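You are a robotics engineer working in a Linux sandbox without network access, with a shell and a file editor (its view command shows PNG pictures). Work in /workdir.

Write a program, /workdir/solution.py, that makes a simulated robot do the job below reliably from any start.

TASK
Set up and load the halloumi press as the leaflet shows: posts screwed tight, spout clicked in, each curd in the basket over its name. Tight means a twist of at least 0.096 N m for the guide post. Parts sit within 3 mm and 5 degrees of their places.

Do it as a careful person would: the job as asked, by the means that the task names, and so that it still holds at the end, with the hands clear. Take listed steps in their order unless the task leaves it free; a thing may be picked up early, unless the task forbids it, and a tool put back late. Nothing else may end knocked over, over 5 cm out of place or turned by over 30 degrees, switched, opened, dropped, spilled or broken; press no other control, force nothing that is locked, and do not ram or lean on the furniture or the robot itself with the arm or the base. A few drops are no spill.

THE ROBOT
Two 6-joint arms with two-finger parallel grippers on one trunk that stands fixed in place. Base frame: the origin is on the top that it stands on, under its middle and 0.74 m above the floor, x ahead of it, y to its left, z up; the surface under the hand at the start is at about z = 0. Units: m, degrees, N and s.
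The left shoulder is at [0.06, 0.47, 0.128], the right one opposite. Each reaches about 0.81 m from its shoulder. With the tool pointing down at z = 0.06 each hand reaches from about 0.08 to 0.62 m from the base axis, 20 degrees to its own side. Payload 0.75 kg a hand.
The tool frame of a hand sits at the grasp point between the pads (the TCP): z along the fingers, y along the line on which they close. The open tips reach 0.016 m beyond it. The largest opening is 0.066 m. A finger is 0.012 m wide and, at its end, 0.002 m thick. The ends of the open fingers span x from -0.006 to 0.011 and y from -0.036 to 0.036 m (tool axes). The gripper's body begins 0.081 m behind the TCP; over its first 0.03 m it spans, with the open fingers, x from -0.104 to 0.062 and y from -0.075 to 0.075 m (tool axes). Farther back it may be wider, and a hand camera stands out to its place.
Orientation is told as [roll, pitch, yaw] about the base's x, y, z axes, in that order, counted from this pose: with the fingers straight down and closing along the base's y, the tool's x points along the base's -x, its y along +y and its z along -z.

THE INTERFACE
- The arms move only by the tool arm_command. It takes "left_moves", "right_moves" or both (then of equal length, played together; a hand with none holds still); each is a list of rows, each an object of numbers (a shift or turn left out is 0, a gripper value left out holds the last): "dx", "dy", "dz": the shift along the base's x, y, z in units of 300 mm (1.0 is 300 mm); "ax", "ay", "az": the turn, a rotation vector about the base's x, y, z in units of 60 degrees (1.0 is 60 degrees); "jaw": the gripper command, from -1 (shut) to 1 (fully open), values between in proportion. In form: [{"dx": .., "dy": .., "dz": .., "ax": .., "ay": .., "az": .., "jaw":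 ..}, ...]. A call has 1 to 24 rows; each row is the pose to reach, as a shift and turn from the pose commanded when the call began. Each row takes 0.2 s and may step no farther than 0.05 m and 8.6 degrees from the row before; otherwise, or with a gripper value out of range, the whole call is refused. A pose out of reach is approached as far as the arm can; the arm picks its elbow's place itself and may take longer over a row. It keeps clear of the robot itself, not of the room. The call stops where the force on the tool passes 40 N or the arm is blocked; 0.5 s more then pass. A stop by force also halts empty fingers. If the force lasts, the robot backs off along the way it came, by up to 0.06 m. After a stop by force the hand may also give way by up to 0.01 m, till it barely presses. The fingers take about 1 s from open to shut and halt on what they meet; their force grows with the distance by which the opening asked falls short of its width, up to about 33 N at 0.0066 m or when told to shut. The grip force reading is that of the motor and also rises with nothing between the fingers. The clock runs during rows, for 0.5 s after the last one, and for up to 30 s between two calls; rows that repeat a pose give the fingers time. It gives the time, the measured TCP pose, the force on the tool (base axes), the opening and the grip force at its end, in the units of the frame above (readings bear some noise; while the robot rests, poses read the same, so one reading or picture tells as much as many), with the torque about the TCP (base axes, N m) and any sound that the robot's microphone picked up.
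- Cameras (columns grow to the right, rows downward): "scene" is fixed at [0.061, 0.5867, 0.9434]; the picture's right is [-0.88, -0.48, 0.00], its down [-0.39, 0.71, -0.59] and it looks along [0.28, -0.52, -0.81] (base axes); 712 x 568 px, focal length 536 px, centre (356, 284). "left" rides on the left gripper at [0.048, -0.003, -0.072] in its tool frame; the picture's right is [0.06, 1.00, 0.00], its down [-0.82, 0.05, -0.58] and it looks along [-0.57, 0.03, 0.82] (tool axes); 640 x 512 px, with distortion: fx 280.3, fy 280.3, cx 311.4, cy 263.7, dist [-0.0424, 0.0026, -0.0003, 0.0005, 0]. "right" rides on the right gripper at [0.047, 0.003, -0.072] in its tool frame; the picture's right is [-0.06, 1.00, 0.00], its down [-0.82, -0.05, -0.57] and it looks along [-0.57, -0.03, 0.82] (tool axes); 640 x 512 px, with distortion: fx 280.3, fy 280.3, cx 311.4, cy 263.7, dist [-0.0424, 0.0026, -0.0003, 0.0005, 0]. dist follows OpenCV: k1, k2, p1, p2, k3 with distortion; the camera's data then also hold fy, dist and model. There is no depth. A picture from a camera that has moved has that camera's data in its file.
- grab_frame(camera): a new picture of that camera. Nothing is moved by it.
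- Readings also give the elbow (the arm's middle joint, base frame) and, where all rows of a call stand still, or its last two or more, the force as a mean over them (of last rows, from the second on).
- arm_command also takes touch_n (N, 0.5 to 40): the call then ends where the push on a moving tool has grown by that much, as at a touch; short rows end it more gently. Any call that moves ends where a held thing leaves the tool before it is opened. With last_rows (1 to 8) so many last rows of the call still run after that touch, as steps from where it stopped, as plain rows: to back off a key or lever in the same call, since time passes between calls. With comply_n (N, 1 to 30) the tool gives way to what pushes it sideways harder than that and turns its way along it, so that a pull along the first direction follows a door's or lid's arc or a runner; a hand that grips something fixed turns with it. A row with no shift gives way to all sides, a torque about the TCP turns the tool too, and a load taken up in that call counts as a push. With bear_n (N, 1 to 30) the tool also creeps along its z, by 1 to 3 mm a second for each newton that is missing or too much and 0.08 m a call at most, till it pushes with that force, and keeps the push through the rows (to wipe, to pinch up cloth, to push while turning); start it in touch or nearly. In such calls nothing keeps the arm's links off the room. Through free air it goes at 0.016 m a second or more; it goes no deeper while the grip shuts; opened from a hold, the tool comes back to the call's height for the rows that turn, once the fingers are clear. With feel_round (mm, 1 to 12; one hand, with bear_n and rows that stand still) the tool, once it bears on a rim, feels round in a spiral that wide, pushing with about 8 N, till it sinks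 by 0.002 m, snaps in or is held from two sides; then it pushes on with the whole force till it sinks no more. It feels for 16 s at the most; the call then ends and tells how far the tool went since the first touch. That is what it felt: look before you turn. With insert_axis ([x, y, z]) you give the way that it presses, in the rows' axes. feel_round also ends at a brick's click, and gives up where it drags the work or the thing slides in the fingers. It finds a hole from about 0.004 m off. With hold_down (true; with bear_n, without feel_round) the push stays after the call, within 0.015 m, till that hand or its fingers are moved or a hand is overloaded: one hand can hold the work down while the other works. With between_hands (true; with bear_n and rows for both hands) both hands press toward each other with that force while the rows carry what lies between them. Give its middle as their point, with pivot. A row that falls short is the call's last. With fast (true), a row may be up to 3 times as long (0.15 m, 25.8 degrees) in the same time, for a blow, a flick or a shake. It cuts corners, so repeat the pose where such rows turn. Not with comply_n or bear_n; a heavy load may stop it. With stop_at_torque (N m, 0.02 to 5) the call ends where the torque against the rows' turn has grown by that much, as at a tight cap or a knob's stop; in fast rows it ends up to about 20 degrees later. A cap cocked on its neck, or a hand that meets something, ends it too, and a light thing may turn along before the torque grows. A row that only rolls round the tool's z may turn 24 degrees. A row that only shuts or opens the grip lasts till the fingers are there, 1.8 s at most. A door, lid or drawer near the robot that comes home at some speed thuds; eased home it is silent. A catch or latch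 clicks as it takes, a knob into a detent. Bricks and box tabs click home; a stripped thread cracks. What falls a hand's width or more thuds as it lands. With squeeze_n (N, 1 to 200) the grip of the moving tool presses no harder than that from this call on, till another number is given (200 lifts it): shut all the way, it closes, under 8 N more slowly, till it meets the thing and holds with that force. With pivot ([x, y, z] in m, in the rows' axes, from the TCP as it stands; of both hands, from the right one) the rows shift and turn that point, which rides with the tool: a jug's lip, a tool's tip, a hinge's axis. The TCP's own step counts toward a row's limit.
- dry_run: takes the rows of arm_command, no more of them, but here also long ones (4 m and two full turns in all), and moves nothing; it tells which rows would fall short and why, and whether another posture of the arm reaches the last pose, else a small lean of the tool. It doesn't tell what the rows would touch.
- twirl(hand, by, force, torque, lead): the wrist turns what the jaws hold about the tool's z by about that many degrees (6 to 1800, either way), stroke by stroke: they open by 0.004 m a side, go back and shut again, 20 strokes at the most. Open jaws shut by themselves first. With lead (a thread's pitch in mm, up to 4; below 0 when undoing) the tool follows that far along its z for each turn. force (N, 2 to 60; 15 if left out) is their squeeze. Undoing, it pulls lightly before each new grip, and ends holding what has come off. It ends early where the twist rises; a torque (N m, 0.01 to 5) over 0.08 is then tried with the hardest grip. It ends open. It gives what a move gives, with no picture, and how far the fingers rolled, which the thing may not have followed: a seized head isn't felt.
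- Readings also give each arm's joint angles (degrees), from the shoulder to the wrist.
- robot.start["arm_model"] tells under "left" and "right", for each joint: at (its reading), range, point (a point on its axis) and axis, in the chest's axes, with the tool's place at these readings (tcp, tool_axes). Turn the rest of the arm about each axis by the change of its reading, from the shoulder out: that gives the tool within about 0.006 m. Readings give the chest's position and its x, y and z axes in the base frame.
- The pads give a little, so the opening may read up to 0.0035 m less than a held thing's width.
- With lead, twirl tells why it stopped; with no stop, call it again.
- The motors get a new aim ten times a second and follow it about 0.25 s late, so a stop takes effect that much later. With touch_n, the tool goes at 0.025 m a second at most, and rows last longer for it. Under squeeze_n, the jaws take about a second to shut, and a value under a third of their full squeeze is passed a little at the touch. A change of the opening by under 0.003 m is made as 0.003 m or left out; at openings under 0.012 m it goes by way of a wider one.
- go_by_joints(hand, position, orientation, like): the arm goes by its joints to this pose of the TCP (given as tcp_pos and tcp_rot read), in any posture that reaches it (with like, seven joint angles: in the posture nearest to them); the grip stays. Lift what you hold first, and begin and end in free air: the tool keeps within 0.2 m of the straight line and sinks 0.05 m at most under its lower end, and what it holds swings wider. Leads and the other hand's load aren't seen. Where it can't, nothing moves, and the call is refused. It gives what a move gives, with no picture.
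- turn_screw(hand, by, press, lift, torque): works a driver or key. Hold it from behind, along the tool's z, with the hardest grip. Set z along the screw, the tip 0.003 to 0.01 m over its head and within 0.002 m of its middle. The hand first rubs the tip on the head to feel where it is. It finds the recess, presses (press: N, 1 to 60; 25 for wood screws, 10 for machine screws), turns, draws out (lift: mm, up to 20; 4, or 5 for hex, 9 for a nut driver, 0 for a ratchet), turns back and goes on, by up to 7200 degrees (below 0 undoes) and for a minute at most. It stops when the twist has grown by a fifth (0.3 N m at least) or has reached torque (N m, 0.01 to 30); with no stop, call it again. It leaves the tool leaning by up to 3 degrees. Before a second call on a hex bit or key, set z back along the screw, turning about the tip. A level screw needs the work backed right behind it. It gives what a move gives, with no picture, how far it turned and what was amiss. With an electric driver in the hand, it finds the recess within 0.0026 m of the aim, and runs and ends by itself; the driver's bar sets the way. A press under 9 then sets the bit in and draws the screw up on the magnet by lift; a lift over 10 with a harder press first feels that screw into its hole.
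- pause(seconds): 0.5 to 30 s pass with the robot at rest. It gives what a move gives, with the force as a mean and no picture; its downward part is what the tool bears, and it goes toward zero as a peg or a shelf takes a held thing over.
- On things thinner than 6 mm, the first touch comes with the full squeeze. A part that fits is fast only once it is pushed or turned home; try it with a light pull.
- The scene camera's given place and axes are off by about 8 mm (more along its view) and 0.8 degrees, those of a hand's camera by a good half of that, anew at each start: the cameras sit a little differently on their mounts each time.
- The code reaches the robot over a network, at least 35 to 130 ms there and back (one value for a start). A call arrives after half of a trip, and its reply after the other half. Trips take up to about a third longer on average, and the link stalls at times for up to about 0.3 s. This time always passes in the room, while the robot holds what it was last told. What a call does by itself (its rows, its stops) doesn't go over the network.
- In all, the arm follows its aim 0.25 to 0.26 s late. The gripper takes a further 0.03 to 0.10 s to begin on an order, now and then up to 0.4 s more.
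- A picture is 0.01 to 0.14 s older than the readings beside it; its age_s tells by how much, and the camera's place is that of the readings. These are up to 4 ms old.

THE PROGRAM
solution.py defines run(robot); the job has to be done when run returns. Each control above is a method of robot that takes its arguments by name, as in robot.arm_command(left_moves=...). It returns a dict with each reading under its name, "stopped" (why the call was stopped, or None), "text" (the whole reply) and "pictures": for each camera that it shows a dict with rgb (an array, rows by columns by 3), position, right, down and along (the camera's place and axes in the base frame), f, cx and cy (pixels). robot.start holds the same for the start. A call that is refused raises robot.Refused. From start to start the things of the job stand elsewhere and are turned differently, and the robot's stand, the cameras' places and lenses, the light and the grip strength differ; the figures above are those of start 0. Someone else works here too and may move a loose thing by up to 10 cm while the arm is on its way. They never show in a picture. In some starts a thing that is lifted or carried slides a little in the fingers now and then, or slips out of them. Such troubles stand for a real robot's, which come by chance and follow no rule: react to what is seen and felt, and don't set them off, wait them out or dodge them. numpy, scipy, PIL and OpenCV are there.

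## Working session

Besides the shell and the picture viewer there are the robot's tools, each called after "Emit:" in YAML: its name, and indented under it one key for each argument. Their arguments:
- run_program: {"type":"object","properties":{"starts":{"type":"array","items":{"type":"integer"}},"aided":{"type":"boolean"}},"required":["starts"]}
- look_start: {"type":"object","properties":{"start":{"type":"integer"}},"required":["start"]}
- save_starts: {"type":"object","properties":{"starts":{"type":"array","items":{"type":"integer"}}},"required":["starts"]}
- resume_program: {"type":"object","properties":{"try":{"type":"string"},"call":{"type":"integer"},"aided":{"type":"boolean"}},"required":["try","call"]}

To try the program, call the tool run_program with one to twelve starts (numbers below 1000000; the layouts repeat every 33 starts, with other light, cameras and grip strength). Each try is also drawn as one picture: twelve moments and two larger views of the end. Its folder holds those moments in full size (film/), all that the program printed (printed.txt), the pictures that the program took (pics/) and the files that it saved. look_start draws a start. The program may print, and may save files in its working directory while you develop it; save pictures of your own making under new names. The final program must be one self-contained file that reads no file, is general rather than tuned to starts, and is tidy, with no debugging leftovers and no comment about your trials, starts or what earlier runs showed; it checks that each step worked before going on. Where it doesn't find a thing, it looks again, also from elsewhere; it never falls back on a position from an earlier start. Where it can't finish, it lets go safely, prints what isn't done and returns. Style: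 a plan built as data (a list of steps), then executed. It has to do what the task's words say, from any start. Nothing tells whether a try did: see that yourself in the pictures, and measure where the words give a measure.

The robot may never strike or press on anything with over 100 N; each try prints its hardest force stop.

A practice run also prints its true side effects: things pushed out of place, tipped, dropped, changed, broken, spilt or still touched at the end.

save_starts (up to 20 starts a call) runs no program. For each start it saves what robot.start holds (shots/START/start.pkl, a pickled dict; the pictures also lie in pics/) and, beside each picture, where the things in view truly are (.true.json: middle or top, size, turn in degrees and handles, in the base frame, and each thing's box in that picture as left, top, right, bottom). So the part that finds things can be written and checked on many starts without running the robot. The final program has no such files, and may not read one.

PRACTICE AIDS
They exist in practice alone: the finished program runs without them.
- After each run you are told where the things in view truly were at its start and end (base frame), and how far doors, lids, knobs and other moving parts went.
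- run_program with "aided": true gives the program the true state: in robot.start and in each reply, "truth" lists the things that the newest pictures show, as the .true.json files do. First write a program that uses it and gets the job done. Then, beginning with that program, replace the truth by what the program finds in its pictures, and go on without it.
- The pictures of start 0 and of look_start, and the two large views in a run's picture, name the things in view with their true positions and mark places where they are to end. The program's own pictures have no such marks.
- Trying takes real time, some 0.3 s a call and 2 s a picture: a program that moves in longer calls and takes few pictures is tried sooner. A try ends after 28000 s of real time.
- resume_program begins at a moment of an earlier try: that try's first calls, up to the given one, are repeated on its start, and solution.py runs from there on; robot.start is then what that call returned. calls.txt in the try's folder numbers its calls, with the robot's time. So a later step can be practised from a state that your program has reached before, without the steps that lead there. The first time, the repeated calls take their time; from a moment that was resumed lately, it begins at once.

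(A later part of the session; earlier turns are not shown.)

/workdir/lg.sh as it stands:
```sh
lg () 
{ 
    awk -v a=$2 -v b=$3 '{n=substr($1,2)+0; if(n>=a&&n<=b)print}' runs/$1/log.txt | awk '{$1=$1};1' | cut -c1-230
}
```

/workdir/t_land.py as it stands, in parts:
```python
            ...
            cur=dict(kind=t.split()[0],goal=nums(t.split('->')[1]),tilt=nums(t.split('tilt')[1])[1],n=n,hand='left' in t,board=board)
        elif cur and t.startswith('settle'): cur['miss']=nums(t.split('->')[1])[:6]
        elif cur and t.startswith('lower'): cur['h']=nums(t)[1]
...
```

```bash
cd /workdir && sed -i "s/        elif cur and t.startswith('settle')/        elif 'TROUBLE' in t: cur=None\n        elif cur and t.startswith('settle')/" t_land.py && python3 t_land.py 030_start{22,23,25,26,27,29,30}
```

```text
basket 8.0 26 754 L cam +1 err [ 0.3  0.9] z -0.5 miss [ 0.1  0.1] h 0.5 slide [-0.3  1.1 -0.2 -0.0 -0.0  0.0] w [55.4 10.4]
basket 8.0 27 618 L cam -1 err [-0.5  0.1] z -1.2 miss [ 0.0 -0.2] h 0.4 slide [ 0.2  0.4  0.2  0.0  0.1  0.0] w [54.9 10.9]
basket 16.0 23 554 L cam +1 err [ 0.3  0.1] z -0.2 miss [ 0.1  0.1] h 0.4 slide [ 0.1  0.7  0.1 -0.0 -0.0 -0.0] w [55.2  9.8]
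basket 16.0 23 594 L cam -1 err [ 0.6 -0.3] z -0.3 miss [ 0.4  0.2] h 0.6 slide [ 0.5  0.9  0.0 -0.0  0.2  0.0] w [54.4 10.0]
basket 16.0 26 807 L cam -1 err [ 0.7 -0.0] z -0.6 miss [ 0.4  0.0] h 0.0 slide [ 0.2  0.8 -0.2 -0.1  0.0  0.0] w [55.3  9.5]
basket 16.0 27 557 L cam +1 err [ 1.1  1.2] z -1.6 miss [ 0.2  0.6] h -0.2 slide [ 0.3  0.2  0.1 -0.0 -0.0 -0.0] w [55.4 10.7]
basket 16.0 29 542 L cam +1 err [ 0.6 -0.1] z -1.2 miss [ 0.2 -0.1] h 0.3 slide [-0.7  0.4 -0.1  0.0 -0.0 -0.0] w [54.9 10.2]
basket 16.0 29 584 L cam -1 err [ 0.0  0.1] z -1.3 miss [-0.1 -0.2] h 0.5 slide [-1.2 -0.0 -0.1  0.0  0.0 -0.0] w [55.5 10.3]
basket 16.0 30 643 L cam -1 err [-0.0 -0.5] z -1.1 miss [ 0.2 -0.4] h -0.1 slide [ 0.5 -0.1 -0.5  0.0 -0.1 -0.0] w [55.4 10.1]
basket 24.0 22 748 R cam +1 err [ 0.2  0.4] z -0.6 miss [ 0.1 -0.1] h -1.1 slide [ 0.2  0.1 -0.2 -0.0 -0.0 -0.0] w [55.7 10.2]
basket 24.0 23 636 L cam -1 err [ 0.0 -0.3] z -0.7 miss [-0.0  0.2] h 0.7 slide [-0.2  0.3 -0.1  0.0  0.1 -0.0] w [55.4  9.5]
basket 24.0 25 607 L cam +1 err [ 0.0  1.1] z -0.8 miss [ 0.0  0.4] h -0.5 slide [-1.7  0.8 -0.9 -0.0 -0.0 -0.0] w [55.8 10.2]
basket 24.0 25 647 L cam -1 err [-0.7 -0.8] z -1.2 miss [-0.2 -0.6] h -1.7 slide [-0.6  0.6 -4.2 -0.1 -2.8  0.0] w [55.8  9.6]
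basket 24.0 26 857 L cam -1 err [ 0.5 -0.4] z -0.8 miss [ 0.6  0.0] h -0.9 slide [ 0.3  0.7 -0.7 -0.1  0.1  0.0] w [55.2  9.4]
basket 24.0 27 661 L cam -1 err [ 0.2  0.4] z -1.3 miss [ 0.4  0.2] h -0.1 slide [ 0.5  0.8  0.5 -0.0 -0.0  0.0] w [54.7 11.4]
basket 24.0 30 609 L cam +1 err [ 0.5 -0.8] z -1.4 miss [-0.2 -0.5] h 0.4 slide [-0.7 -0.1 -0.0  0.0 -0.0  0.0] w [55.1  9.7]
basket 32.0 22 648 L cam -1 err [ 0.5  0.3] z -0.9 miss [ 0.2  0.7] h -1.1 slide [ 0.0  0.4  0.7  0.0 -0.0 -0.0] w [55.3 11.0]
basket 32.0 23 675 L cam -1 err [ 1.5 -0.5] z -0.9 miss [-0.2 -0.7] h -0.8 slide [ 0.3  1.0  0.2 -0.2  0.1  0.1] w [54.8  9.5]
basket 32.0 25 691 L cam -1 err [ 0.3  0.3] z -1.3 miss [ 0.6  0.0] h 0.2 slide [-0.7  0.9 -10.3  0.0 -3.7  0.0] w [55.4  9.7]
basket 32.0 26 892 L cam +1 err [ 0.8 -0.2] z -1.3 miss [-0.2  0.3] h -0.5 slide [ 0.2  1.1  0.1 -0.0  0.0 -0.0] w [55.9  9.7]
basket 32.0 27 704 L cam -1 err [ 1.3  0.1] z -0.9 miss [ 0.1 -0.7] h -1.0 slide [-0.3  0.8  0.4 -0.0 -0.1  0.0] w [55.6 11.0]
basket 32.0 29 627 L cam -1 err [ 0.7 -0.3] z -1.2 miss [-0.4 -0.3] h -0.8 slide [ 0.4  0.1 -0.5 -0.0  0.5  0.0] w [55.3  9.9]
basket 32.0 30 681 L cam -1 err [-0.8  0.2] z -1.2 miss [ 0.0  0.4] h -0.5 slide [-0.2  0.2  0.2  0.1 -0.2 -0.1] w [54.9 10.8]
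basket 40.0 22 604 R cam -1 err [ 0.4  0.1] z -0.9 miss [ 0.1 -0.2] h 0.4 slide [ 0.4 -0.2 -0.1  0.1  0.2 -0.1] w [54.7 10.8]
basket 40.0 25 731 L cam -1 err [-0.9  0.2] z -1.8 miss [ 0.2  0.3] h 0.2 slide [-0.5  0.9  0.6 -0.1  1.5  0.1] w [55.8  9.5]
basket 40.0 29 669 L cam -1 err [ 0.6  0.2] z -1.1 miss [ 0.2  0.0] h 0.7 slide [-0.2  0.3 -1.1  0.1  2.2 -0.1] w [55.5 11.5]
basket 40.0 30 722 L cam -1 err [-0.7  0.1] z -0.8 miss [-0.5  0.1] h 0.7 slide [ 0.4 -0.5  0.0  0.1  1.5 -0.1] w [55.1 10.5]
basket 48.0 22 688 L cam -1 err [-0.1 -0.4] z -0.9 miss [-0.0 -0.2] h -0.2 slide [ 0.2  0.9 -0.1 -0.0  0.7  0.1] w [55.5 10.7]
curd 0.0 29 999 R cam -1 err [-0.0 -0.0] z -0.1 miss [ 0.2  0.1] h 0.6 slide [ 0.6 -0.2 -0.5  0.1 -0.1  0.0] w [47.1  5.9]
curd 8.0 23 1000 R cam -1 err [-0.4 -0.4] z -0.0 miss [-0.5  0.1] h -0.1 slide [ 0.6  0.1 -0.2  0.0  0.1 -0.0] w [47.6  2.9]
curd 16.0 23 798 L cam -1 err [-0.5 -0.2] z 0.2 miss [ 0.1  0.2] h 1.6 slide [-0.4  0.7  0.4  0.1  1.5 -0.0] w [47.6  3.3]
curd 16.0 23 939 R cam -1 err [-0.2  0.8] z -0.1 miss [-0.1  0.4] h 0.2 slide [-0.8  0.9  0.4  0.0 -0.2 -0.0] w [47.6  3.1]
curd 16.0 29 935 R cam -1 err [ 1.2 -0.5] z -0.1 miss [ 0.5  0.1] h 0.0 slide [ 0.1  0.1  0.0  0.0 -0.1  0.0] w [47.3  3.5]
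curd 24.0 22 925 R cam -1 err [-2.4  0.3] z 0.1 miss [ 0.1 -0.2] h -0.8 slide [-0.9 -0.0  0.2 -0.1 -0.2  0.1] w [47.3  4.5]
curd 24.0 22 1001 R cam -1 err [-0.7 -0.4] z -0.1 miss [-0.5  0.3] h -0.1 slide [-0.7  0.1  0.9 -0.2 -0.2  0.1] w [47.7  3.4]
curd 24.0 23 860 R cam +1 err [-1.0 -2.1] z 0.3 miss [ 0.4 -0.2] h 0.5 slide [ 0.8  0.3  0.6 -0.0  0.0 -0.0] w [47.6  3.8]
curd 24.0 25 817 L cam +1 err [ 0.1 -0.5] z -0.5 miss [-0.3  0.1] h 0.6 slide [ 0.6  0.8  0.3 -0.0 -0.0 -0.0] w [47.3  4.1]
curd 24.0 25 964 L cam -1 err [ 0.8 -0.7] z -0.6 miss [-0.4 -0.5] h -0.9 slide [-0.9  0.9  1.1 -0.1 -0.1  0.1] w [47.3  6.9]
curd 24.0 26 962 L cam +1 err [ 0.0  0.5] z 0.2 miss [ 0.2 -0.4] h 0.6 slide [-0.5  1.0 -0.1 -0.0 -0.0 -0.0] w [47.5  3.5]
curd 24.0 27 762 L cam +1 err [ 2.7  0.4] z -1.4 miss [ 0.0 -0.3] h -0.9 slide [-0.1  0.2  0.9  0.0  0.0  0.0] w [47.9  2.7]
curd 24.0 27 832 L cam +1 err [-0.1  0.3] z -1.3 miss [-0.2 -0.1] h -0.9 slide [-0.4  0.4  0.2  0.0 -0.1  0.0] w [47.3  5.1]
curd 24.0 29 811 L cam +1 err [ 0.4  0.7] z -0.5 miss [-0.3 -0.4] h -0.4 slide [-1.0  0.4  0.8  0.0 -0.0 -0.0] w [47.3  5.8]
curd 24.0 29 874 L cam -1 err [-0.0  0.5] z -0.5 miss [ 0.5  0.1] h 0.4 slide [-0.6  0.1 -0.0  0.0  0.0 -0.0] w [47.1  6.3]
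curd 24.0 30 856 L cam -1 err [-0.6  1.0] z -0.7 miss [ 0.2  0.2] h -0.8 slide [-0.5 -0.4 -0.1 -0.1 -0.2  0.1] w [47.3  6.2]
curd 32.0 22 869 R cam -1 err [ 0.1 -0.4] z 0.0 miss [-0.1 -0.1] h -0.9 slide [-0.4  0.1  1.0 -0.1 -0.2  0.0] w [47.3  5.2]
curd 32.0 22 1046 R cam +1 err [-0.8 -0.6] z -0.3 miss [-0.4 -0.0] h 0.2 slide [ 0.3  0.1  0.7 -0.0  0.0  0.0] w [47.3  4.7]
curd 32.0 26 1090 R cam -1 err [-0.8 -0.1] z 0.0 miss [-0.4 -0.1] h -0.3 slide [ 0.6  1.3 -0.5 -0.1 -0.1  0.1] w [47.3  4.4]
curd 32.0 30 794 L cam -1 err [-0.4 -2.3] z -0.6 miss [-0.1 -0.0] h -0.7 slide [ 0.5 -0.7 -0.3  0.3 -0.2 -0.2] w [47.1  6.0]
curd 40.0 25 1020 R cam -1 err [-0.5 -0.6] z -0.8 miss [-0.5  0.2] h 0.2 slide [-1.1  0.0  0.7  0.1 -4.3 -0.1] w [47.6  3.7]
curd 40.0 26 1174 L cam -1 err [ 1.9  0.9] z -0.5 miss [ 0.2  0.6] h 0.3 slide [ 0.2  0.9 -0.4 -0.3 -0.4  0.2] w [47.5  3.9]
curd 40.0 26 1265 L cam -1 err [-0.2 -0.1] z -0.1 miss [-0.1 -0.1] h -0.1 slide [-0.0  1.0  0.2 -0.0 -0.4 -0.0] w [47.0  6.3]
curd 40.0 29 728 R cam -1 err [-2.4 -1.2] z -0.5 miss [-0.2 -0.1] h 0.5 slide [-0.4  0.6  0.0 -0.0 -0.4  0.0] w [47.9  2.7]
curd 40.0 30 917 R cam -1 err [-0.2 -0.5] z -0.1 miss [-0.1 -0.3] h 0.3 slide [ 0.1 -0.1  0.1  0.0 -0.4 -0.0] w [47.3  3.6]
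curd 48.0 22 807 R cam -1 err [-0.1 -0.6] z -0.0 miss [-0.0 -0.6] h 0.1 slide [-0.2  0.2 -0.1  0.0 -0.4 -0.0] w [47.1  5.3]
curd 48.0 23 735 R cam -1 err [-0.4  0.1] z 1.0 miss [ 0.3 -0.2] h 1.0 slide [-1.2  0.4  0.0 -0.2 -0.7  0.2] w [47.6  2.4]
curd 48.0 25 885 R cam -1 err [-2.1 -0.7] z -0.8 miss [-0.3  0.4] h -0.1 slide [ 0.8  0.5  0.2 -0.2 -1.6  0.2] w [47.6  4.2]
curd 48.0 25 1100 L cam -1 err [-1.7  0.2] z -1.2 miss [-0.1 -0.1] h 0.5 slide [-0.1  0.8  0.9 -0.0 -0.3  0.0] w [47.3  6.2]
curd 48.0 26 1030 R cam -1 err [-0.7 -0.2] z 0.2 miss [-0.3 -0.4] h -0.3 slide [-0.2  1.4  0.4 -0.2 -0.3  0.2] w [47.7  2.8]
curd 48.0 27 952 R cam -1 err [-0.1 -0.2] z -0.5 miss [ 0.0  0.1] h -0.5 slide [ 0.3 -0.2 -0.3  0.1 -0.3 -0.1] w [47.2  4.8]
curd 48.0 27 1013 L cam -1 err [-1.2  0.3] z -0.4 miss [-0.0  0.3] h -0.2 slide [-1.4  0.8  0.3  0.3 -1.7 -0.2] w [47.2  5.4]
curd 48.0 30 1004 L cam -1 err [-0.5  1.0] z -0.1 miss [ 0.3  0.1] h 1.1 slide [ 0.0 -0.1 -0.3  0.0 -0.5 -0.0] w [47.1  5.8]
curd 56.0 27 885 R cam -1 err [-1.1 -0.6] z -0.8 miss [ 0.2 -0.4] h -0.2 slide [ 0.0  0.2  0.3 -0.1 -0.8  0.1] w [47.3  4.3]
follower 8.0 23 1053 L cam -1 err [-0.1  0.4] z 0.4 miss [-0.3  0.3] h 0.6 slide [ 0.1  0.7  0.5 -0.1  0.2  0.0] w [16.8 18.0]
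follower 8.0 27 1056 L cam -1 err [-0.8  0.1] z -1.2 miss [-0.2  0.1] h 0.0 slide [-0.6  0.2  0.5  0.0 -0.1  0.0] w [16.7 20.1]
follower 16.0 23 1101 L cam -1 err [-0.3  0.6] z -0.3 miss [-0.2  0.5] h 0.5 slide [-0.2  0.5  0.3 -0.2  0.3  0.0] w [16.8 19.0]
follower 16.0 26 1315 L cam +1 err [ 0.8 -1.1] z 0.6 miss [ 0.4 -0.4] h 0.5 slide [ 0.3  0.7 -0.1  0.2 -0.5  0.0] w [16.8 19.3]
follower 16.0 27 1108 L cam -1 err [-0.9  0.3] z -0.9 miss [ 0.0  0.0] h 0.6 slide [ 0.2  0.6  0.3 -0.1 -1.7  0.0] w [16.7 20.9]
follower 16.0 29 1057 L cam +1 err [ 0.1 -0.0] z -0.2 miss [ 0.6 -0.5] h -0.2 slide [ 0.1  0.6  0.7  0.8 -0.4  0.3] w [16.7 17.4]
follower 16.0 30 1047 L cam +1 err [ 0.0 -0.4] z -0.7 miss [-0.0  0.2] h 0.5 slide [ 0.5 -0.1  0.4  0.1 -0.1  0.0] w [16.6 17.5]
follower 24.0 23 1152 R cam +1 err [-0.6 -0.7] z 0.2 miss [-0.6  0.0] h 0.7 slide [ 0.4 -0.3 -0.9  0.1 -0.0  0.1] w [16.6 18.8]
follower 24.0 25 1174 L cam +1 err [-0.1 -0.3] z -0.4 miss [-0.1  0.3] h -0.5 slide [-0.1  0.2  0.4 -0.0 -0.3 -0.0] w [16.7 19.6]
follower 24.0 25 1223 L cam -1 err [-1.3 -1.0] z -0.9 miss [-0.4 -0.3] h 0.6 slide [-0.7  0.8  0.1 -0.0  0.1  0.0] w [16.7 18.3]
follower 24.0 25 1289 L cam -1 err [-1.1 -0.1] z -0.9 miss [-0.3  0.2] h 0.2 slide [ 0.3  0.7 -0.5 -0.0  0.3  0.0] w [16.7 19.5]
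follower 24.0 26 1369 L cam -1 err [-0.5 -0.4] z 0.2 miss [ 0.3  0.4] h 0.7 slide [-0.3  0.8  0.2 -0.0  2.3  0.0] w [16.7 19.2]
follower 24.0 27 1159 L cam -1 err [-1.2 -0.7] z -0.8 miss [ 0.1 -0.3] h 0.1 slide [-0.6  0.6  0.8 -0.1  2.9  0.0] w [16.7 20.1]
follower 24.0 29 1116 L cam -1 err [-0.6 -0.7] z -0.0 miss [ 0.4 -0.1] h -0.7 slide [-0.9  0.2  0.3  0.2 -0.1 -0.1] w [16.7 17.6]
follower 24.0 30 1095 L cam -1 err [-1.0 -0.2] z -0.3 miss [-0.4  0.1] h 0.7 slide [-0.4 -0.2 -0.6  0.2  3.4 -0.1] w [16.9 17.0]
follower 32.0 22 1092 L cam +1 err [ 0.1 -0.4] z 0.0 miss [-0.2 -0.2] h 0.4 slide [ 0.1  1.1 -0.2 -0.0 -0.1 -0.0] w [16.9 18.3]
follower 32.0 25 1337 L cam -1 err [-1.3 -0.2] z -1.2 miss [-0.2  0.1] h -1.1 slide [-2.1  0.7  1.5  0.3  1.2 -0.1] w [16.7 17.5]
follower 32.0 26 1414 L cam -1 err [-0.4 -0.6] z 0.2 miss [-0.5 -0.4] h 0.0 slide [-0.2  0.6 -0.3  0.0  2.9 -0.0] w [16.8 17.5]
follower 32.0 27 1207 L cam +1 err [-0.6 -0.1] z -0.7 miss [-0.4 -0.0] h 0.4 slide [-0.6  0.3  0.3  0.1 -0.0  0.1] w [16.7 20.0]
follower 32.0 29 1163 L cam -1 err [-0.1  0.0] z -0.4 miss [ 0.5 -0.1] h 0.1 slide [-1.4  0.2  1.5  0.2  2.5 -0.1] w [16.9 17.0]
follower 32.0 30 1146 L cam -1 err [-1.1 -0.8] z -0.1 miss [ 0.2 -0.4] h 0.2 slide [-0.5  0.0  0.2  0.1  1.4 -0.1] w [16.9 16.9]
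follower 40.0 22 1198 L cam -1 err [-1.0 -1.0] z -0.1 miss [ 0.0 -0.5] h 0.3 slide [-0.6  0.6  0.3  0.1  1.3 -0.1] w [16.7 15.6]
follower 40.0 23 1259 L cam -1 err [-1.8  0.1] z -0.3 miss [-0.1 -0.2] h -0.5 slide [-0.3  0.6  1.2  0.8  2.3 -0.5] w [16.6 19.0]
follower 40.0 25 1391 L cam -1 err [-1.4 -0.4] z -1.3 miss [-0.4 -0.3] h 0.3 slide [-0.9  0.5  1.4  0.0  0.4 -0.0] w [16.7 17.5]
follower 40.0 26 1466 L cam -1 err [-0.3 -1.0] z -0.1 miss [ 0.4 -0.5] h 0.4 slide [-1.1  0.8  1.2  0.4  1.1 -0.5] w [16.7 19.2]
follower 40.0 29 1215 L cam -1 err [-0.8  0.4] z -0.3 miss [ 0.2  0.1] h -0.7 slide [-1.1  0.1  2.0  0.1  1.4 -0.0] w [16.5 17.0]
follower 40.0 30 1194 L cam -1 err [-1.1 -0.5] z -0.1 miss [ 0.0 -0.1] h 0.5 slide [-1.0 -0.3  1.7 -0.0  1.3  0.2] w [16.6 16.8]
follower 48.0 22 1251 L cam -1 err [-0.9 -0.4] z -0.2 miss [ 0.3  0.1] h -0.3 slide [-1.0  0.6  1.2 -0.0  0.4 -0.0] w [16.7 15.9]
follower 48.0 22 1298 R cam -1 err [-1.3  0.2] z -0.4 miss [ 0.4  0.4] h -0.0 slide [-1.1 -0.0  1.6  0.0  0.5 -0.1] w [16.7 19.9]
follower 48.0 25 1461 L cam -1 err [-1.0 -0.5] z -1.5 miss [ 0.4  0.2] h -0.3 slide [-1.6  0.8  1.8  0.1  1.0 -0.2] w [17.0 18.2]
follower 48.0 25 1529 L cam -1 err [-1.3  0.1] z -1.4 miss [-0.1  0.6] h -0.4 slide [ 0.3  1.0  0.6  0.0  0.5 -0.0] w [16.7 19.5]
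follower 48.0 25 1600 L cam -1 err [-2.4  0.8] z -1.3 miss [ 0.0  0.0] h 0.0 slide [-0.8  0.7  0.7 -0.0  0.7  0.0] w [16.7 17.4]
follower 48.0 25 1675 L cam -1 err [-1.5  0.3] z -1.4 miss [ 0.0  0.2] h -1.1 slide [-0.5  0.7  0.5  0.1  0.4 -0.1] w [16.7 18.2]
basket 0 20 9 [ 0.2  0.1] [ 0.4  0.4]
basket 20 35 14 [ 0.3 -0.0] [ 0.7  0.4]
basket 35 60 5 [-0.1 -0.0] [ 0.5  0.2]
curd 0 20 5 [-0.0 -0.2] [ 0.4  0.3]
curd 20 35 15 [-0.1 -0.1] [ 1.1  0.9]
curd 35 60 14 [-0.6 -0.1] [ 1.0  0.5]
follower 0 20 7 [-0.2 -0.0] [ 0.4  0.4]
follower 20 35 14 [-0.6 -0.4] [ 0.5  0.3]
follower 35 60 12 [-1.3 -0.2] [ 0.4  0.4]
```

```bash
cd /workdir && . ./lg.sh; lg 030_start29 684 747 | grep -v merit; lg 030_start27 716 762| grep -v merit; lg 030_start23 814 860| grep -v merit; ls runs/030_start29/ov | awk -F_ '$1>684&&$1<=747'| tr '\n' ' '
```

```text
[684] measure board found 0.69 moved [-0.3 -0.1 0.1 -0. -0. 0.1]
[684] measure board found 0.81 moved [ 0.7 -1.1 -0.5 -0. 0. -0.1]
[684] measure board found 0.85 moved [-0.1 0.4 -0.9 0. 0. -0.1]
[684] measure basket found 0.96 moved [ 0.4 0.5 -1.2 0. 0.2 -0. ]
[684] PLACE basket [ 0.4 0.5 -1.2 0. 0.2 -0. ] misfit 0.46 board [412.1 -3.5] -0.28
[684] curd plain [ 473. -492.2 22. ] right tilt 40/40 pinch [ 0. 0. 42.] cost 7.6 -> [412.7 95.7 89.7] final
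[691] sight curd found 1.00 moved [ 0.4 0. -0.9 -0. -0. -0. ]
[693] settle [-1.2 -0.7 -1.5] -> [ 0.6 0.1 -0.6 0.5 -0.3 0. ] in 1
[694] sight curd found 1.00 moved [-0.1 0.1 0.1 -0. -0. -0. ]
[695] settle [-0.2 -0.9 -0.7] -> [-0.2 -0.9 -0.7 -0.1 0.1 -0.2] in 0
[696] grip w 47.9 f 2.7 F [ 2.3 0.9 -0.5] M [0.14, -0.07, 0.05]
[698] fit_in_hand curd found 0.95 moved [-0.5 -0.3 0.2 0. -0.2 -0. ]
[703] fit_in_hand curd found 0.99 moved [ 0.1 0.9 -0.1 -0.1 -0.2 0. ]
[703] aim board found 0.78 moved [ 0.3 -0.2 -0.4 0. 0. -0.2]
[705] settle [ 3.8 -1. -8.8] -> [ 0.2 -0.4 0.7 -0.3 0.3 -0.1] in 2
[714] lower to 0: 0.5 lateral [-0.4 0.3 1.5 1. -0.5 0.3 0.9 1.3 -1.2 -0.6 0. -0. -0.4 0.1 -1.2 -0.5 -0.3 0.7] z [-1.7 -2.1 -0.8 -0.8 -0.7 0.5 -3.5 -0.6 0.8] rot [ 0.8 -0.3 0.2] w 47.9 f 2.6 F [ 1.3 0.4 -2.2] M [-0.07, 0.06, 0.03]
[715] settle [-0.3 0.7 0.5] -> [-0. 0.2 -0.2 0.6 -0.4 0.1] in 1
[728] measure board found 0.79 moved [ 0.1 0. -0.2 0. -0. -0.2]
[728] measure board found 0.79 moved [ 0.1 -0.3 -0.4 0. 0. 0. ]
[728] measure board found 0.83 moved [-0. 0.5 -0.9 -0. -0. 0.1]
[728] measure curd found 0.97 moved [-0. -2.5 -0.5 -0.1 -0. 0. ]
[728] PLACE curd [ 0. -2.5 -0.5 -0.1 -0. 0. ] misfit 0.84 board [411.8 -3.6] -0.49
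[747] measure board found 0.83 moved [ 0.5 -0.1 -0.7 -0. 0. 0.2]
[747] measure board found 0.80 moved [-0.1 -0.7 -0.8 0. 0. -0. ]
[747] measure board found 0.78 moved [ 0. 0.3 -0.2 -0. -0. 0. ]
[747] measure board found 0.90 moved [ 0.2 0.4 -0.9 0. -0. -0. ]
[747] measure board found 0.91 moved [ 0. -0. -1.9 0. -0. -0. ]
[747] measure curd found 0.97 moved [ 0.1 -2.2 -0.3 -0. -0. -0. ]
[747] PLACE curd [ 0.1 -2.2 -0.3 -0. -0. -0. ] misfit 0.76 board [412.5 -3.9] -0.32
[747] TROUBLE step 8 the curd doesn't sit in its place
[747] -- free_hands
[747] -- locate_board
[716] measure board found 0.79 moved [ 0.4 1.5 -1.8 -0. 0. 0.1]
[716] measure board found 0.83 moved [ 0.4 -0.4 -2.1 -0. 0. -0.2]
[716] measure board found 0.79 moved [ 0.1 0.2 -1.7 0. 0. -0. ]
[716] measure basket found 0.97 moved [ 1.7 -0.2 -1.8 -0.1 0.3 0. ]
[716] PLACE basket [ 1.7 -0.2 -1.8 -0.1 0.3 0. ] misfit 0.83 board [466.2 94.8] 0.20
[716] curd plain [ 231.8 -127.5 27.3] left tilt 24/24 pinch [ 0. 0. 42.] cost 6.0 -> [466.7 193.7 89.7] final
[720] sight curd found 1.00 moved [-1.7 0.1 1.1 -0. -0. 0. ]
[724] settle [-1.3 -1.5 0.8] -> [-0.3 0.6 0.5 0.5 -0.4 -0. ] in 3
[725] sight curd found 1.00 moved [-0. 0.3 -0.4 -0. -0. -0. ]
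[727] settle [-0. -1.6 -0.8] -> [-0.1 0.7 0. 0.3 0. 0.3] in 1
[728] grip w 47.9 f 2.7 F [-1. 2.1 0.7] M [-0.03, -0.1, 0.01]
[730] fit_in_hand curd found 0.99 moved [-0.4 0.6 0.3 -0. 0. -0. ]
[735] fit_in_hand curd found 0.95 moved [ 0.3 -0.4 0.5 0. 0. 0. ]
[735] aim board found 0.89 moved [ 1.2 0. -1.6 -0. 0. -0.2]
[737] settle [ 0.9 1.3 -10.9] -> [ 0.2 0. 0.1 -0.3 0. -0.3] in 2
[747] lower to 0: -0.9 lateral [ 0.8 -0.7 0.9 -0.7 -0.2 0.5 -0.4 0.3 0.1 0.3 0.7 -0.8 -0.6 -0.1 -0. -0.1 0.2 -0. 0.2 -0.4] z [ 0.6 -0.3 0.1 0.3 0.2 -1.5 -0.3 1. -0.4 0.9] rot [-0.7 -0.3 -0.1] w 47.9 f 3.0 F [ 1.1 -1. -2.1] M [-0.0
[751] settle [ 0.2 -0.4 1.4] -> [ 0.2 -0.2 0.2 -0.7 -0.4 -0.4] in 4
[762] measure board found 0.75 moved [ 0.4 -0.3 -0.8 -0. 0. 0. ]
[762] measure board found 0.83 moved [ 0.8 -0.3 -1.1 -0. 0. -0.2]
[762] measure board found 0.79 moved [-0.1 0.2 -1.7 -0.1 0.1 -0.1]
[762] measure curd found 0.98 moved [ 3. 1.5 -1.4 0.3 -0.4 -0. ]
[762] PLACE curd [ 3. 1.5 -1.4 0.3 -0.4 -0. ] misfit 1.19 board [466.5 94.4] 0.23
[814] measure board found 0.60 moved [-0.2 0. 0.5 0. 0.1 -0.2]
[814] measure board found 0.72 moved [-0.1 -1.3 -1.8 0. -0. 0.1]
[814] measure board found 0.76 moved [0.1 0.1 1.3 0. 0. 0.1]
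[814] measure basket found 0.95 moved [-0.1 -0.2 -0.8 0. 0.2 -0. ]
[814] PLACE basket [-0.1 -0.2 -0.8 0. 0.2 -0. ] misfit 0.28 board [374.8 -10.8] -0.51
[814] curd plain [ 20.2 -319. 22. ] right tilt 24/24 pinch [ 0. 0. 42.] cost 6.1 -> [374.5 -43.9 89.7] final
[817] sight curd found 1.00 moved [ 1.1 0.6 -0.2 -0. 0. 0. ]
[818] settle [0. 0.8 0.3] -> [ 0. 0.8 0.3 0.1 -0.1 -0.3] in 0
[819] sight curd found 1.00 moved [-0.2 -0.1 -0.2 0. -0. -0. ]
[820] settle [ 0.4 0.3 -1.4] -> [ 0.4 0.3 -1.4 0.1 0.1 0. ] in 0
[821] grip w 47.6 f 3.8 F [-0.6 -2.3 -1.2] M [-0.05, 0.01, -0.07]
[823] fit_in_hand curd found 1.00 moved [-0.3 0.1 0.3 -0. -0. -0. ]
[827] fit_in_hand curd found 0.97 moved [ 1. 0.2 0.3 -0. 0. -0. ]
[827] aim board found 0.84 moved [ 0.9 -0.7 0.8 0. 0. 0.1]
[832] settle [ 0.3 -1.9 -10.4] -> [-0.3 -0.7 -0.1 -0.1 0.2 0.2] in 5
[841] lower to 0: 0.5 lateral [-0.4 0.1 0.8 0.4 0. 0.3 0.1 0.1 1.3 1.2 0.1 0.7 -0.3 -0.3 -0.2 0. 1.1 0.5] z [-2.5 -1. -0.2 -1.6 -0.2 0.5 -1.7 -0.5 1.5] rot [ 0.4 -0.3 -0. ] w 47.6 f 3.4 F [-2.8 -3.8 -4.3] M [0.05, -0.04, -0.05]
[845] settle [1.1 0.5 0.5] -> [ 0.4 -0.2 -0.5 0.2 -0.1 -0. ] in 4
[860] measure board found 0.69 moved [ 0.3 -0.8 0. 0.1 0. 0.2]
[860] measure board found 0.76 moved [ 0.1 -0.5 -0.8 0. -0. -0.2]
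[860] measure board found 0.78 moved [ 0.4 -0.1 1.1 0. 0. 0. ]
[860] measure curd found 0.91 moved [-1.3 -2. 0.3 0.3 -0.1 0. ]
[860] PLACE curd [-1.3 -2. 0.3 0.3 -0.1 0. ] misfit 0.79 board [374.9 -11.2] -0.33
0691_curd_sight.jpg 0694_curd_sight.jpg 0698_curd_fit_in_hand.jpg 0703_board_aim.jpg 0703_curd_fit_in_hand.jpg 0728_board_measure_723.jpg 0728_board_measure_728.jpg 0728_curd_measure_723.jpg 0728_curd_measure_728.jpg 0747_board_measure_734.jpg 0747_board_measure_740.jpg 0747_board_measure_745.jpg 0747_board_measure_747.jpg 0747_curd_measure_745.jpg 0747_curd_measure_747.jpg 
```

```bash
cd /workdir && cat > t_screw.py <<'EOF'
import sys,re
for name in sys.argv[1:]:
    out=[]; f=''
    for l in open(f'runs/{name}/log.txt'):
        if 'STEP 2' in l: break
        if 'STEP' in l: out.append('\n  ')
        if 'stroke Mz' in l: out.append('%d'%round(100*float(l.split()[3])))
        if ' grip w' in l: out.append('|'); f=l.split()[5]
        if 'TROUBLE' in l: out.append('T')
    print(name,'f',f,*out)
EOF
python3 t_screw.py 030_start{22,23,25,26,27,29,30,31}
```

```text
030_start22 f 22.8 
   | 12 9 7 | 8 10 16 | 10 9 10 | 9 12 11 | 4 8 10 | 8 11 9 | 9 12 6 | 8 9 9 | 11 7 9 | 10 10 23 | 19 27 23 
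   | 8 7 7 8 9 7 6 | 14 7 13 12 11 9 13 | 8 10 11 12 11 7 13 | 11 8 12 11 15 9 13 | 8 9 13 9 9 14 10 | 9 9 9 26 26 25
030_start23 f 33.1 
   | 8 9 12 8 7 10 8 | 13 15 16 12 13 10 10 | 10 12 16 8 9 12 11 | 11 14 11 15 13 13 13 | 12 12 11 13 9 10 6 | 8 9 23 29 30 
   | 9 11 8 10 8 7 10 | 12 14 13 13 11 9 9 | 10 12 11 13 7 12 11 | 10 9 12 13 10 9 11 | 10 12 9 12 12 13 14 | 6 16 17 22 28 26
030_start25 f 32.9 
   | | 11 9 10 9 8 12 9 | 16 13 10 9 11 14 12 | 9 10 9 11 10 14 14 | 13 15 12 13 15 12 12 | 12 10 10 7 12 14 15 | 11 10 20 28 33 
   | 5 10 10 | 13 9 16 | 12 13 8 | 12 5 11 | 12 6 13 | 12 7 11 | 7 8 12 | 9 10 12 | 12 7 17 | 14 12 28 | 35 25
030_start26 f 33.5 
   | | 7 7 8 8 6 6 8 | 12 10 10 8 7 13 11 | 9 10 10 8 7 9 9 | 10 7 8 11 8 11 5 | 11 11 10 7 11 11 10 | 8 7 9 20 27 24 
   | 11 9 8 | 8 9 16 | 14 10 14 | 10 10 12 | 7 8 15 | 13 9 15 | 10 8 12 | 14 13 10 | 14 11 12 | 10 9 22 | 21 20
030_start27 f 22.5 
   | | 12 7 5 7 9 7 10 | 11 12 13 13 12 17 9 | 13 13 11 9 13 13 9 | 11 11 11 10 8 12 10 | 9 6 12 9 9 12 14 | 16 13 17 27 24 
   | 10 11 8 | 15 9 15 | 13 10 9 | 11 10 12 | 12 8 13 | 12 10 13 | 11 11 13 | 16 8 5 | 16 11 8 | 15 12 25 | 19 31 22
030_start29 f 29.9 
   | 5 10 7 7 4 5 3 | 12 12 11 11 10 11 8 | 7 10 13 10 10 9 12 | 9 9 9 11 9 10 9 | 11 9 10 10 6 10 11 | 9 8 18 24 24 
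   | 12 11 9 11 10 8 7 | 13 12 11 11 11 15 13 | 15 13 12 15 16 13 10 | 8 12 13 13 14 17 16 | 11 9 12 13 17 17 10 | 11 13 16 27 25 25
030_start30 f 30.5 
   | | 8 9 12 14 14 14 8 | 12 10 15 10 12 12 10 | 11 13 15 12 11 15 14 | 14 9 16 19 11 14 17 | 12 11 12 14 16 13 16 | 10 10 13 29 20 19 29 | 20 22 
   | 8 13 7 | 14 12 16 | 11 10 18 | 14 8 16 | 15 12 18 | 15 10 17 | 18 10 11 | 14 10 15 | 9 8 15 | 13 11 22 | 25 32
030_start31 f 33.3 
   | 7 5 7 7 3 7 8 | 7 11 9 10 10 9 9 | 9 10 7 9 9 11 6 | 9 8 11 8 8 11 9 | 11 9 12 9 12 9 9 | 8 11 13 27 22 26 
   T T T T T T T T T T
```

```bash
cd /workdir && wc -l src/*.py && cat v/kin.txt | tail -20
```

```text
  147 src/a_base.py
  131 src/b_shapes.py
  245 src/c_sight.py
  191 src/d_arm.py
  114 src/e_calibration.py
  218 src/f_finding.py
  304 src/g_planning.py
  541 src/h_workshop.py
 1891 total
12 29s [751] post:R33/60(10)screwL0/240 post:R4/96(11)screwR0/240 spou:L24/24(6) beam:R32/32(9)
13 47s [743] post:R4/4(13)>[0.03 -0.21]>L46/48(7)screwL0/240 post:R10/84(9)screwR40/120 spou:L16/16(6) curd:R0/0(13)>[0.30 -0.08]>L48/48(9) beam:L32/32(9)
14 34s [767] post:R33/60(8)screwL30/120 post:R8/84(10)screwR0/240 spou:L40/40(10) beam:R24/24(8)
15 34s [744] post:R29/66(9)screwL30/120 post:R53/42(12)screwR0/240 spou:L32/32(10) beam:R24/24(8)
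16 30s [721] post:R22/72(8)screwL0/240 post:R16/78(8)screwR0/240 spou:R8/8(5) beam:R24/24(8)
17 54s [738] post:R36/60(18)>[0.27 -0.03]>L12/12(4)screwL30/160 post:R27/66(8)screwR30/120 spou:L16/16(6) beam:L32/32(8)
18 74s [747] post:R40/54(11)>[0.22 0.09]>L0/0(4)screwL0/240 post:R36/32(23)>[0.12 -0.18]>R22/72(8)screwR30/120 spou:L24/24(13)>[0.24 0.07]>L8/8(5) beam:L24/24(8)
19 52s [768] post:R1/2(12)>[0.02 -0.20]>L46/48(7)screwL0/240 post:R16/78(9)screwR30/120 spou:L8/8(5) beam:L16/16(7)
20 34s [788] post:R22/72(9)screwL30/120 post:R17/78(9)screwR0/240 spou:L0/0(10)>[0.20 0.01]>R8/8(6) beam:R24/24(8)
21 32s [766] post:R27/66(9)screwL40/120 post:R17/78(9)screwR0/240 spou:L0/0(11)>[0.15 0.13]>R24/24(6) bask:L40/40(15)>[0.07 -0.15]>R16/16(9) beam:R32/32(9)
24 30s [717] post:R28/66(11)screwL0/240 post:R2/96(11)screwR30/120 spou:R24/24(8) beam:L32/32(8)
28 51s [783] post:R43/48(11)>[0.15 -0.06]>L6/6(4)screwL0/240 post:R2/96(11)screwR40/120 spou:L0/0(6) curd:R0/0(13)>[0.10 -0.15]>L48/48(9) beam:L24/24(8)
32 32s [694] post:R15/78(9)screwR0/240 post:R11/84(11)screwL0/240 spou:L0/0(10)>[0.15 0.04]>R8/8(6) beam:R8/8(7)
```

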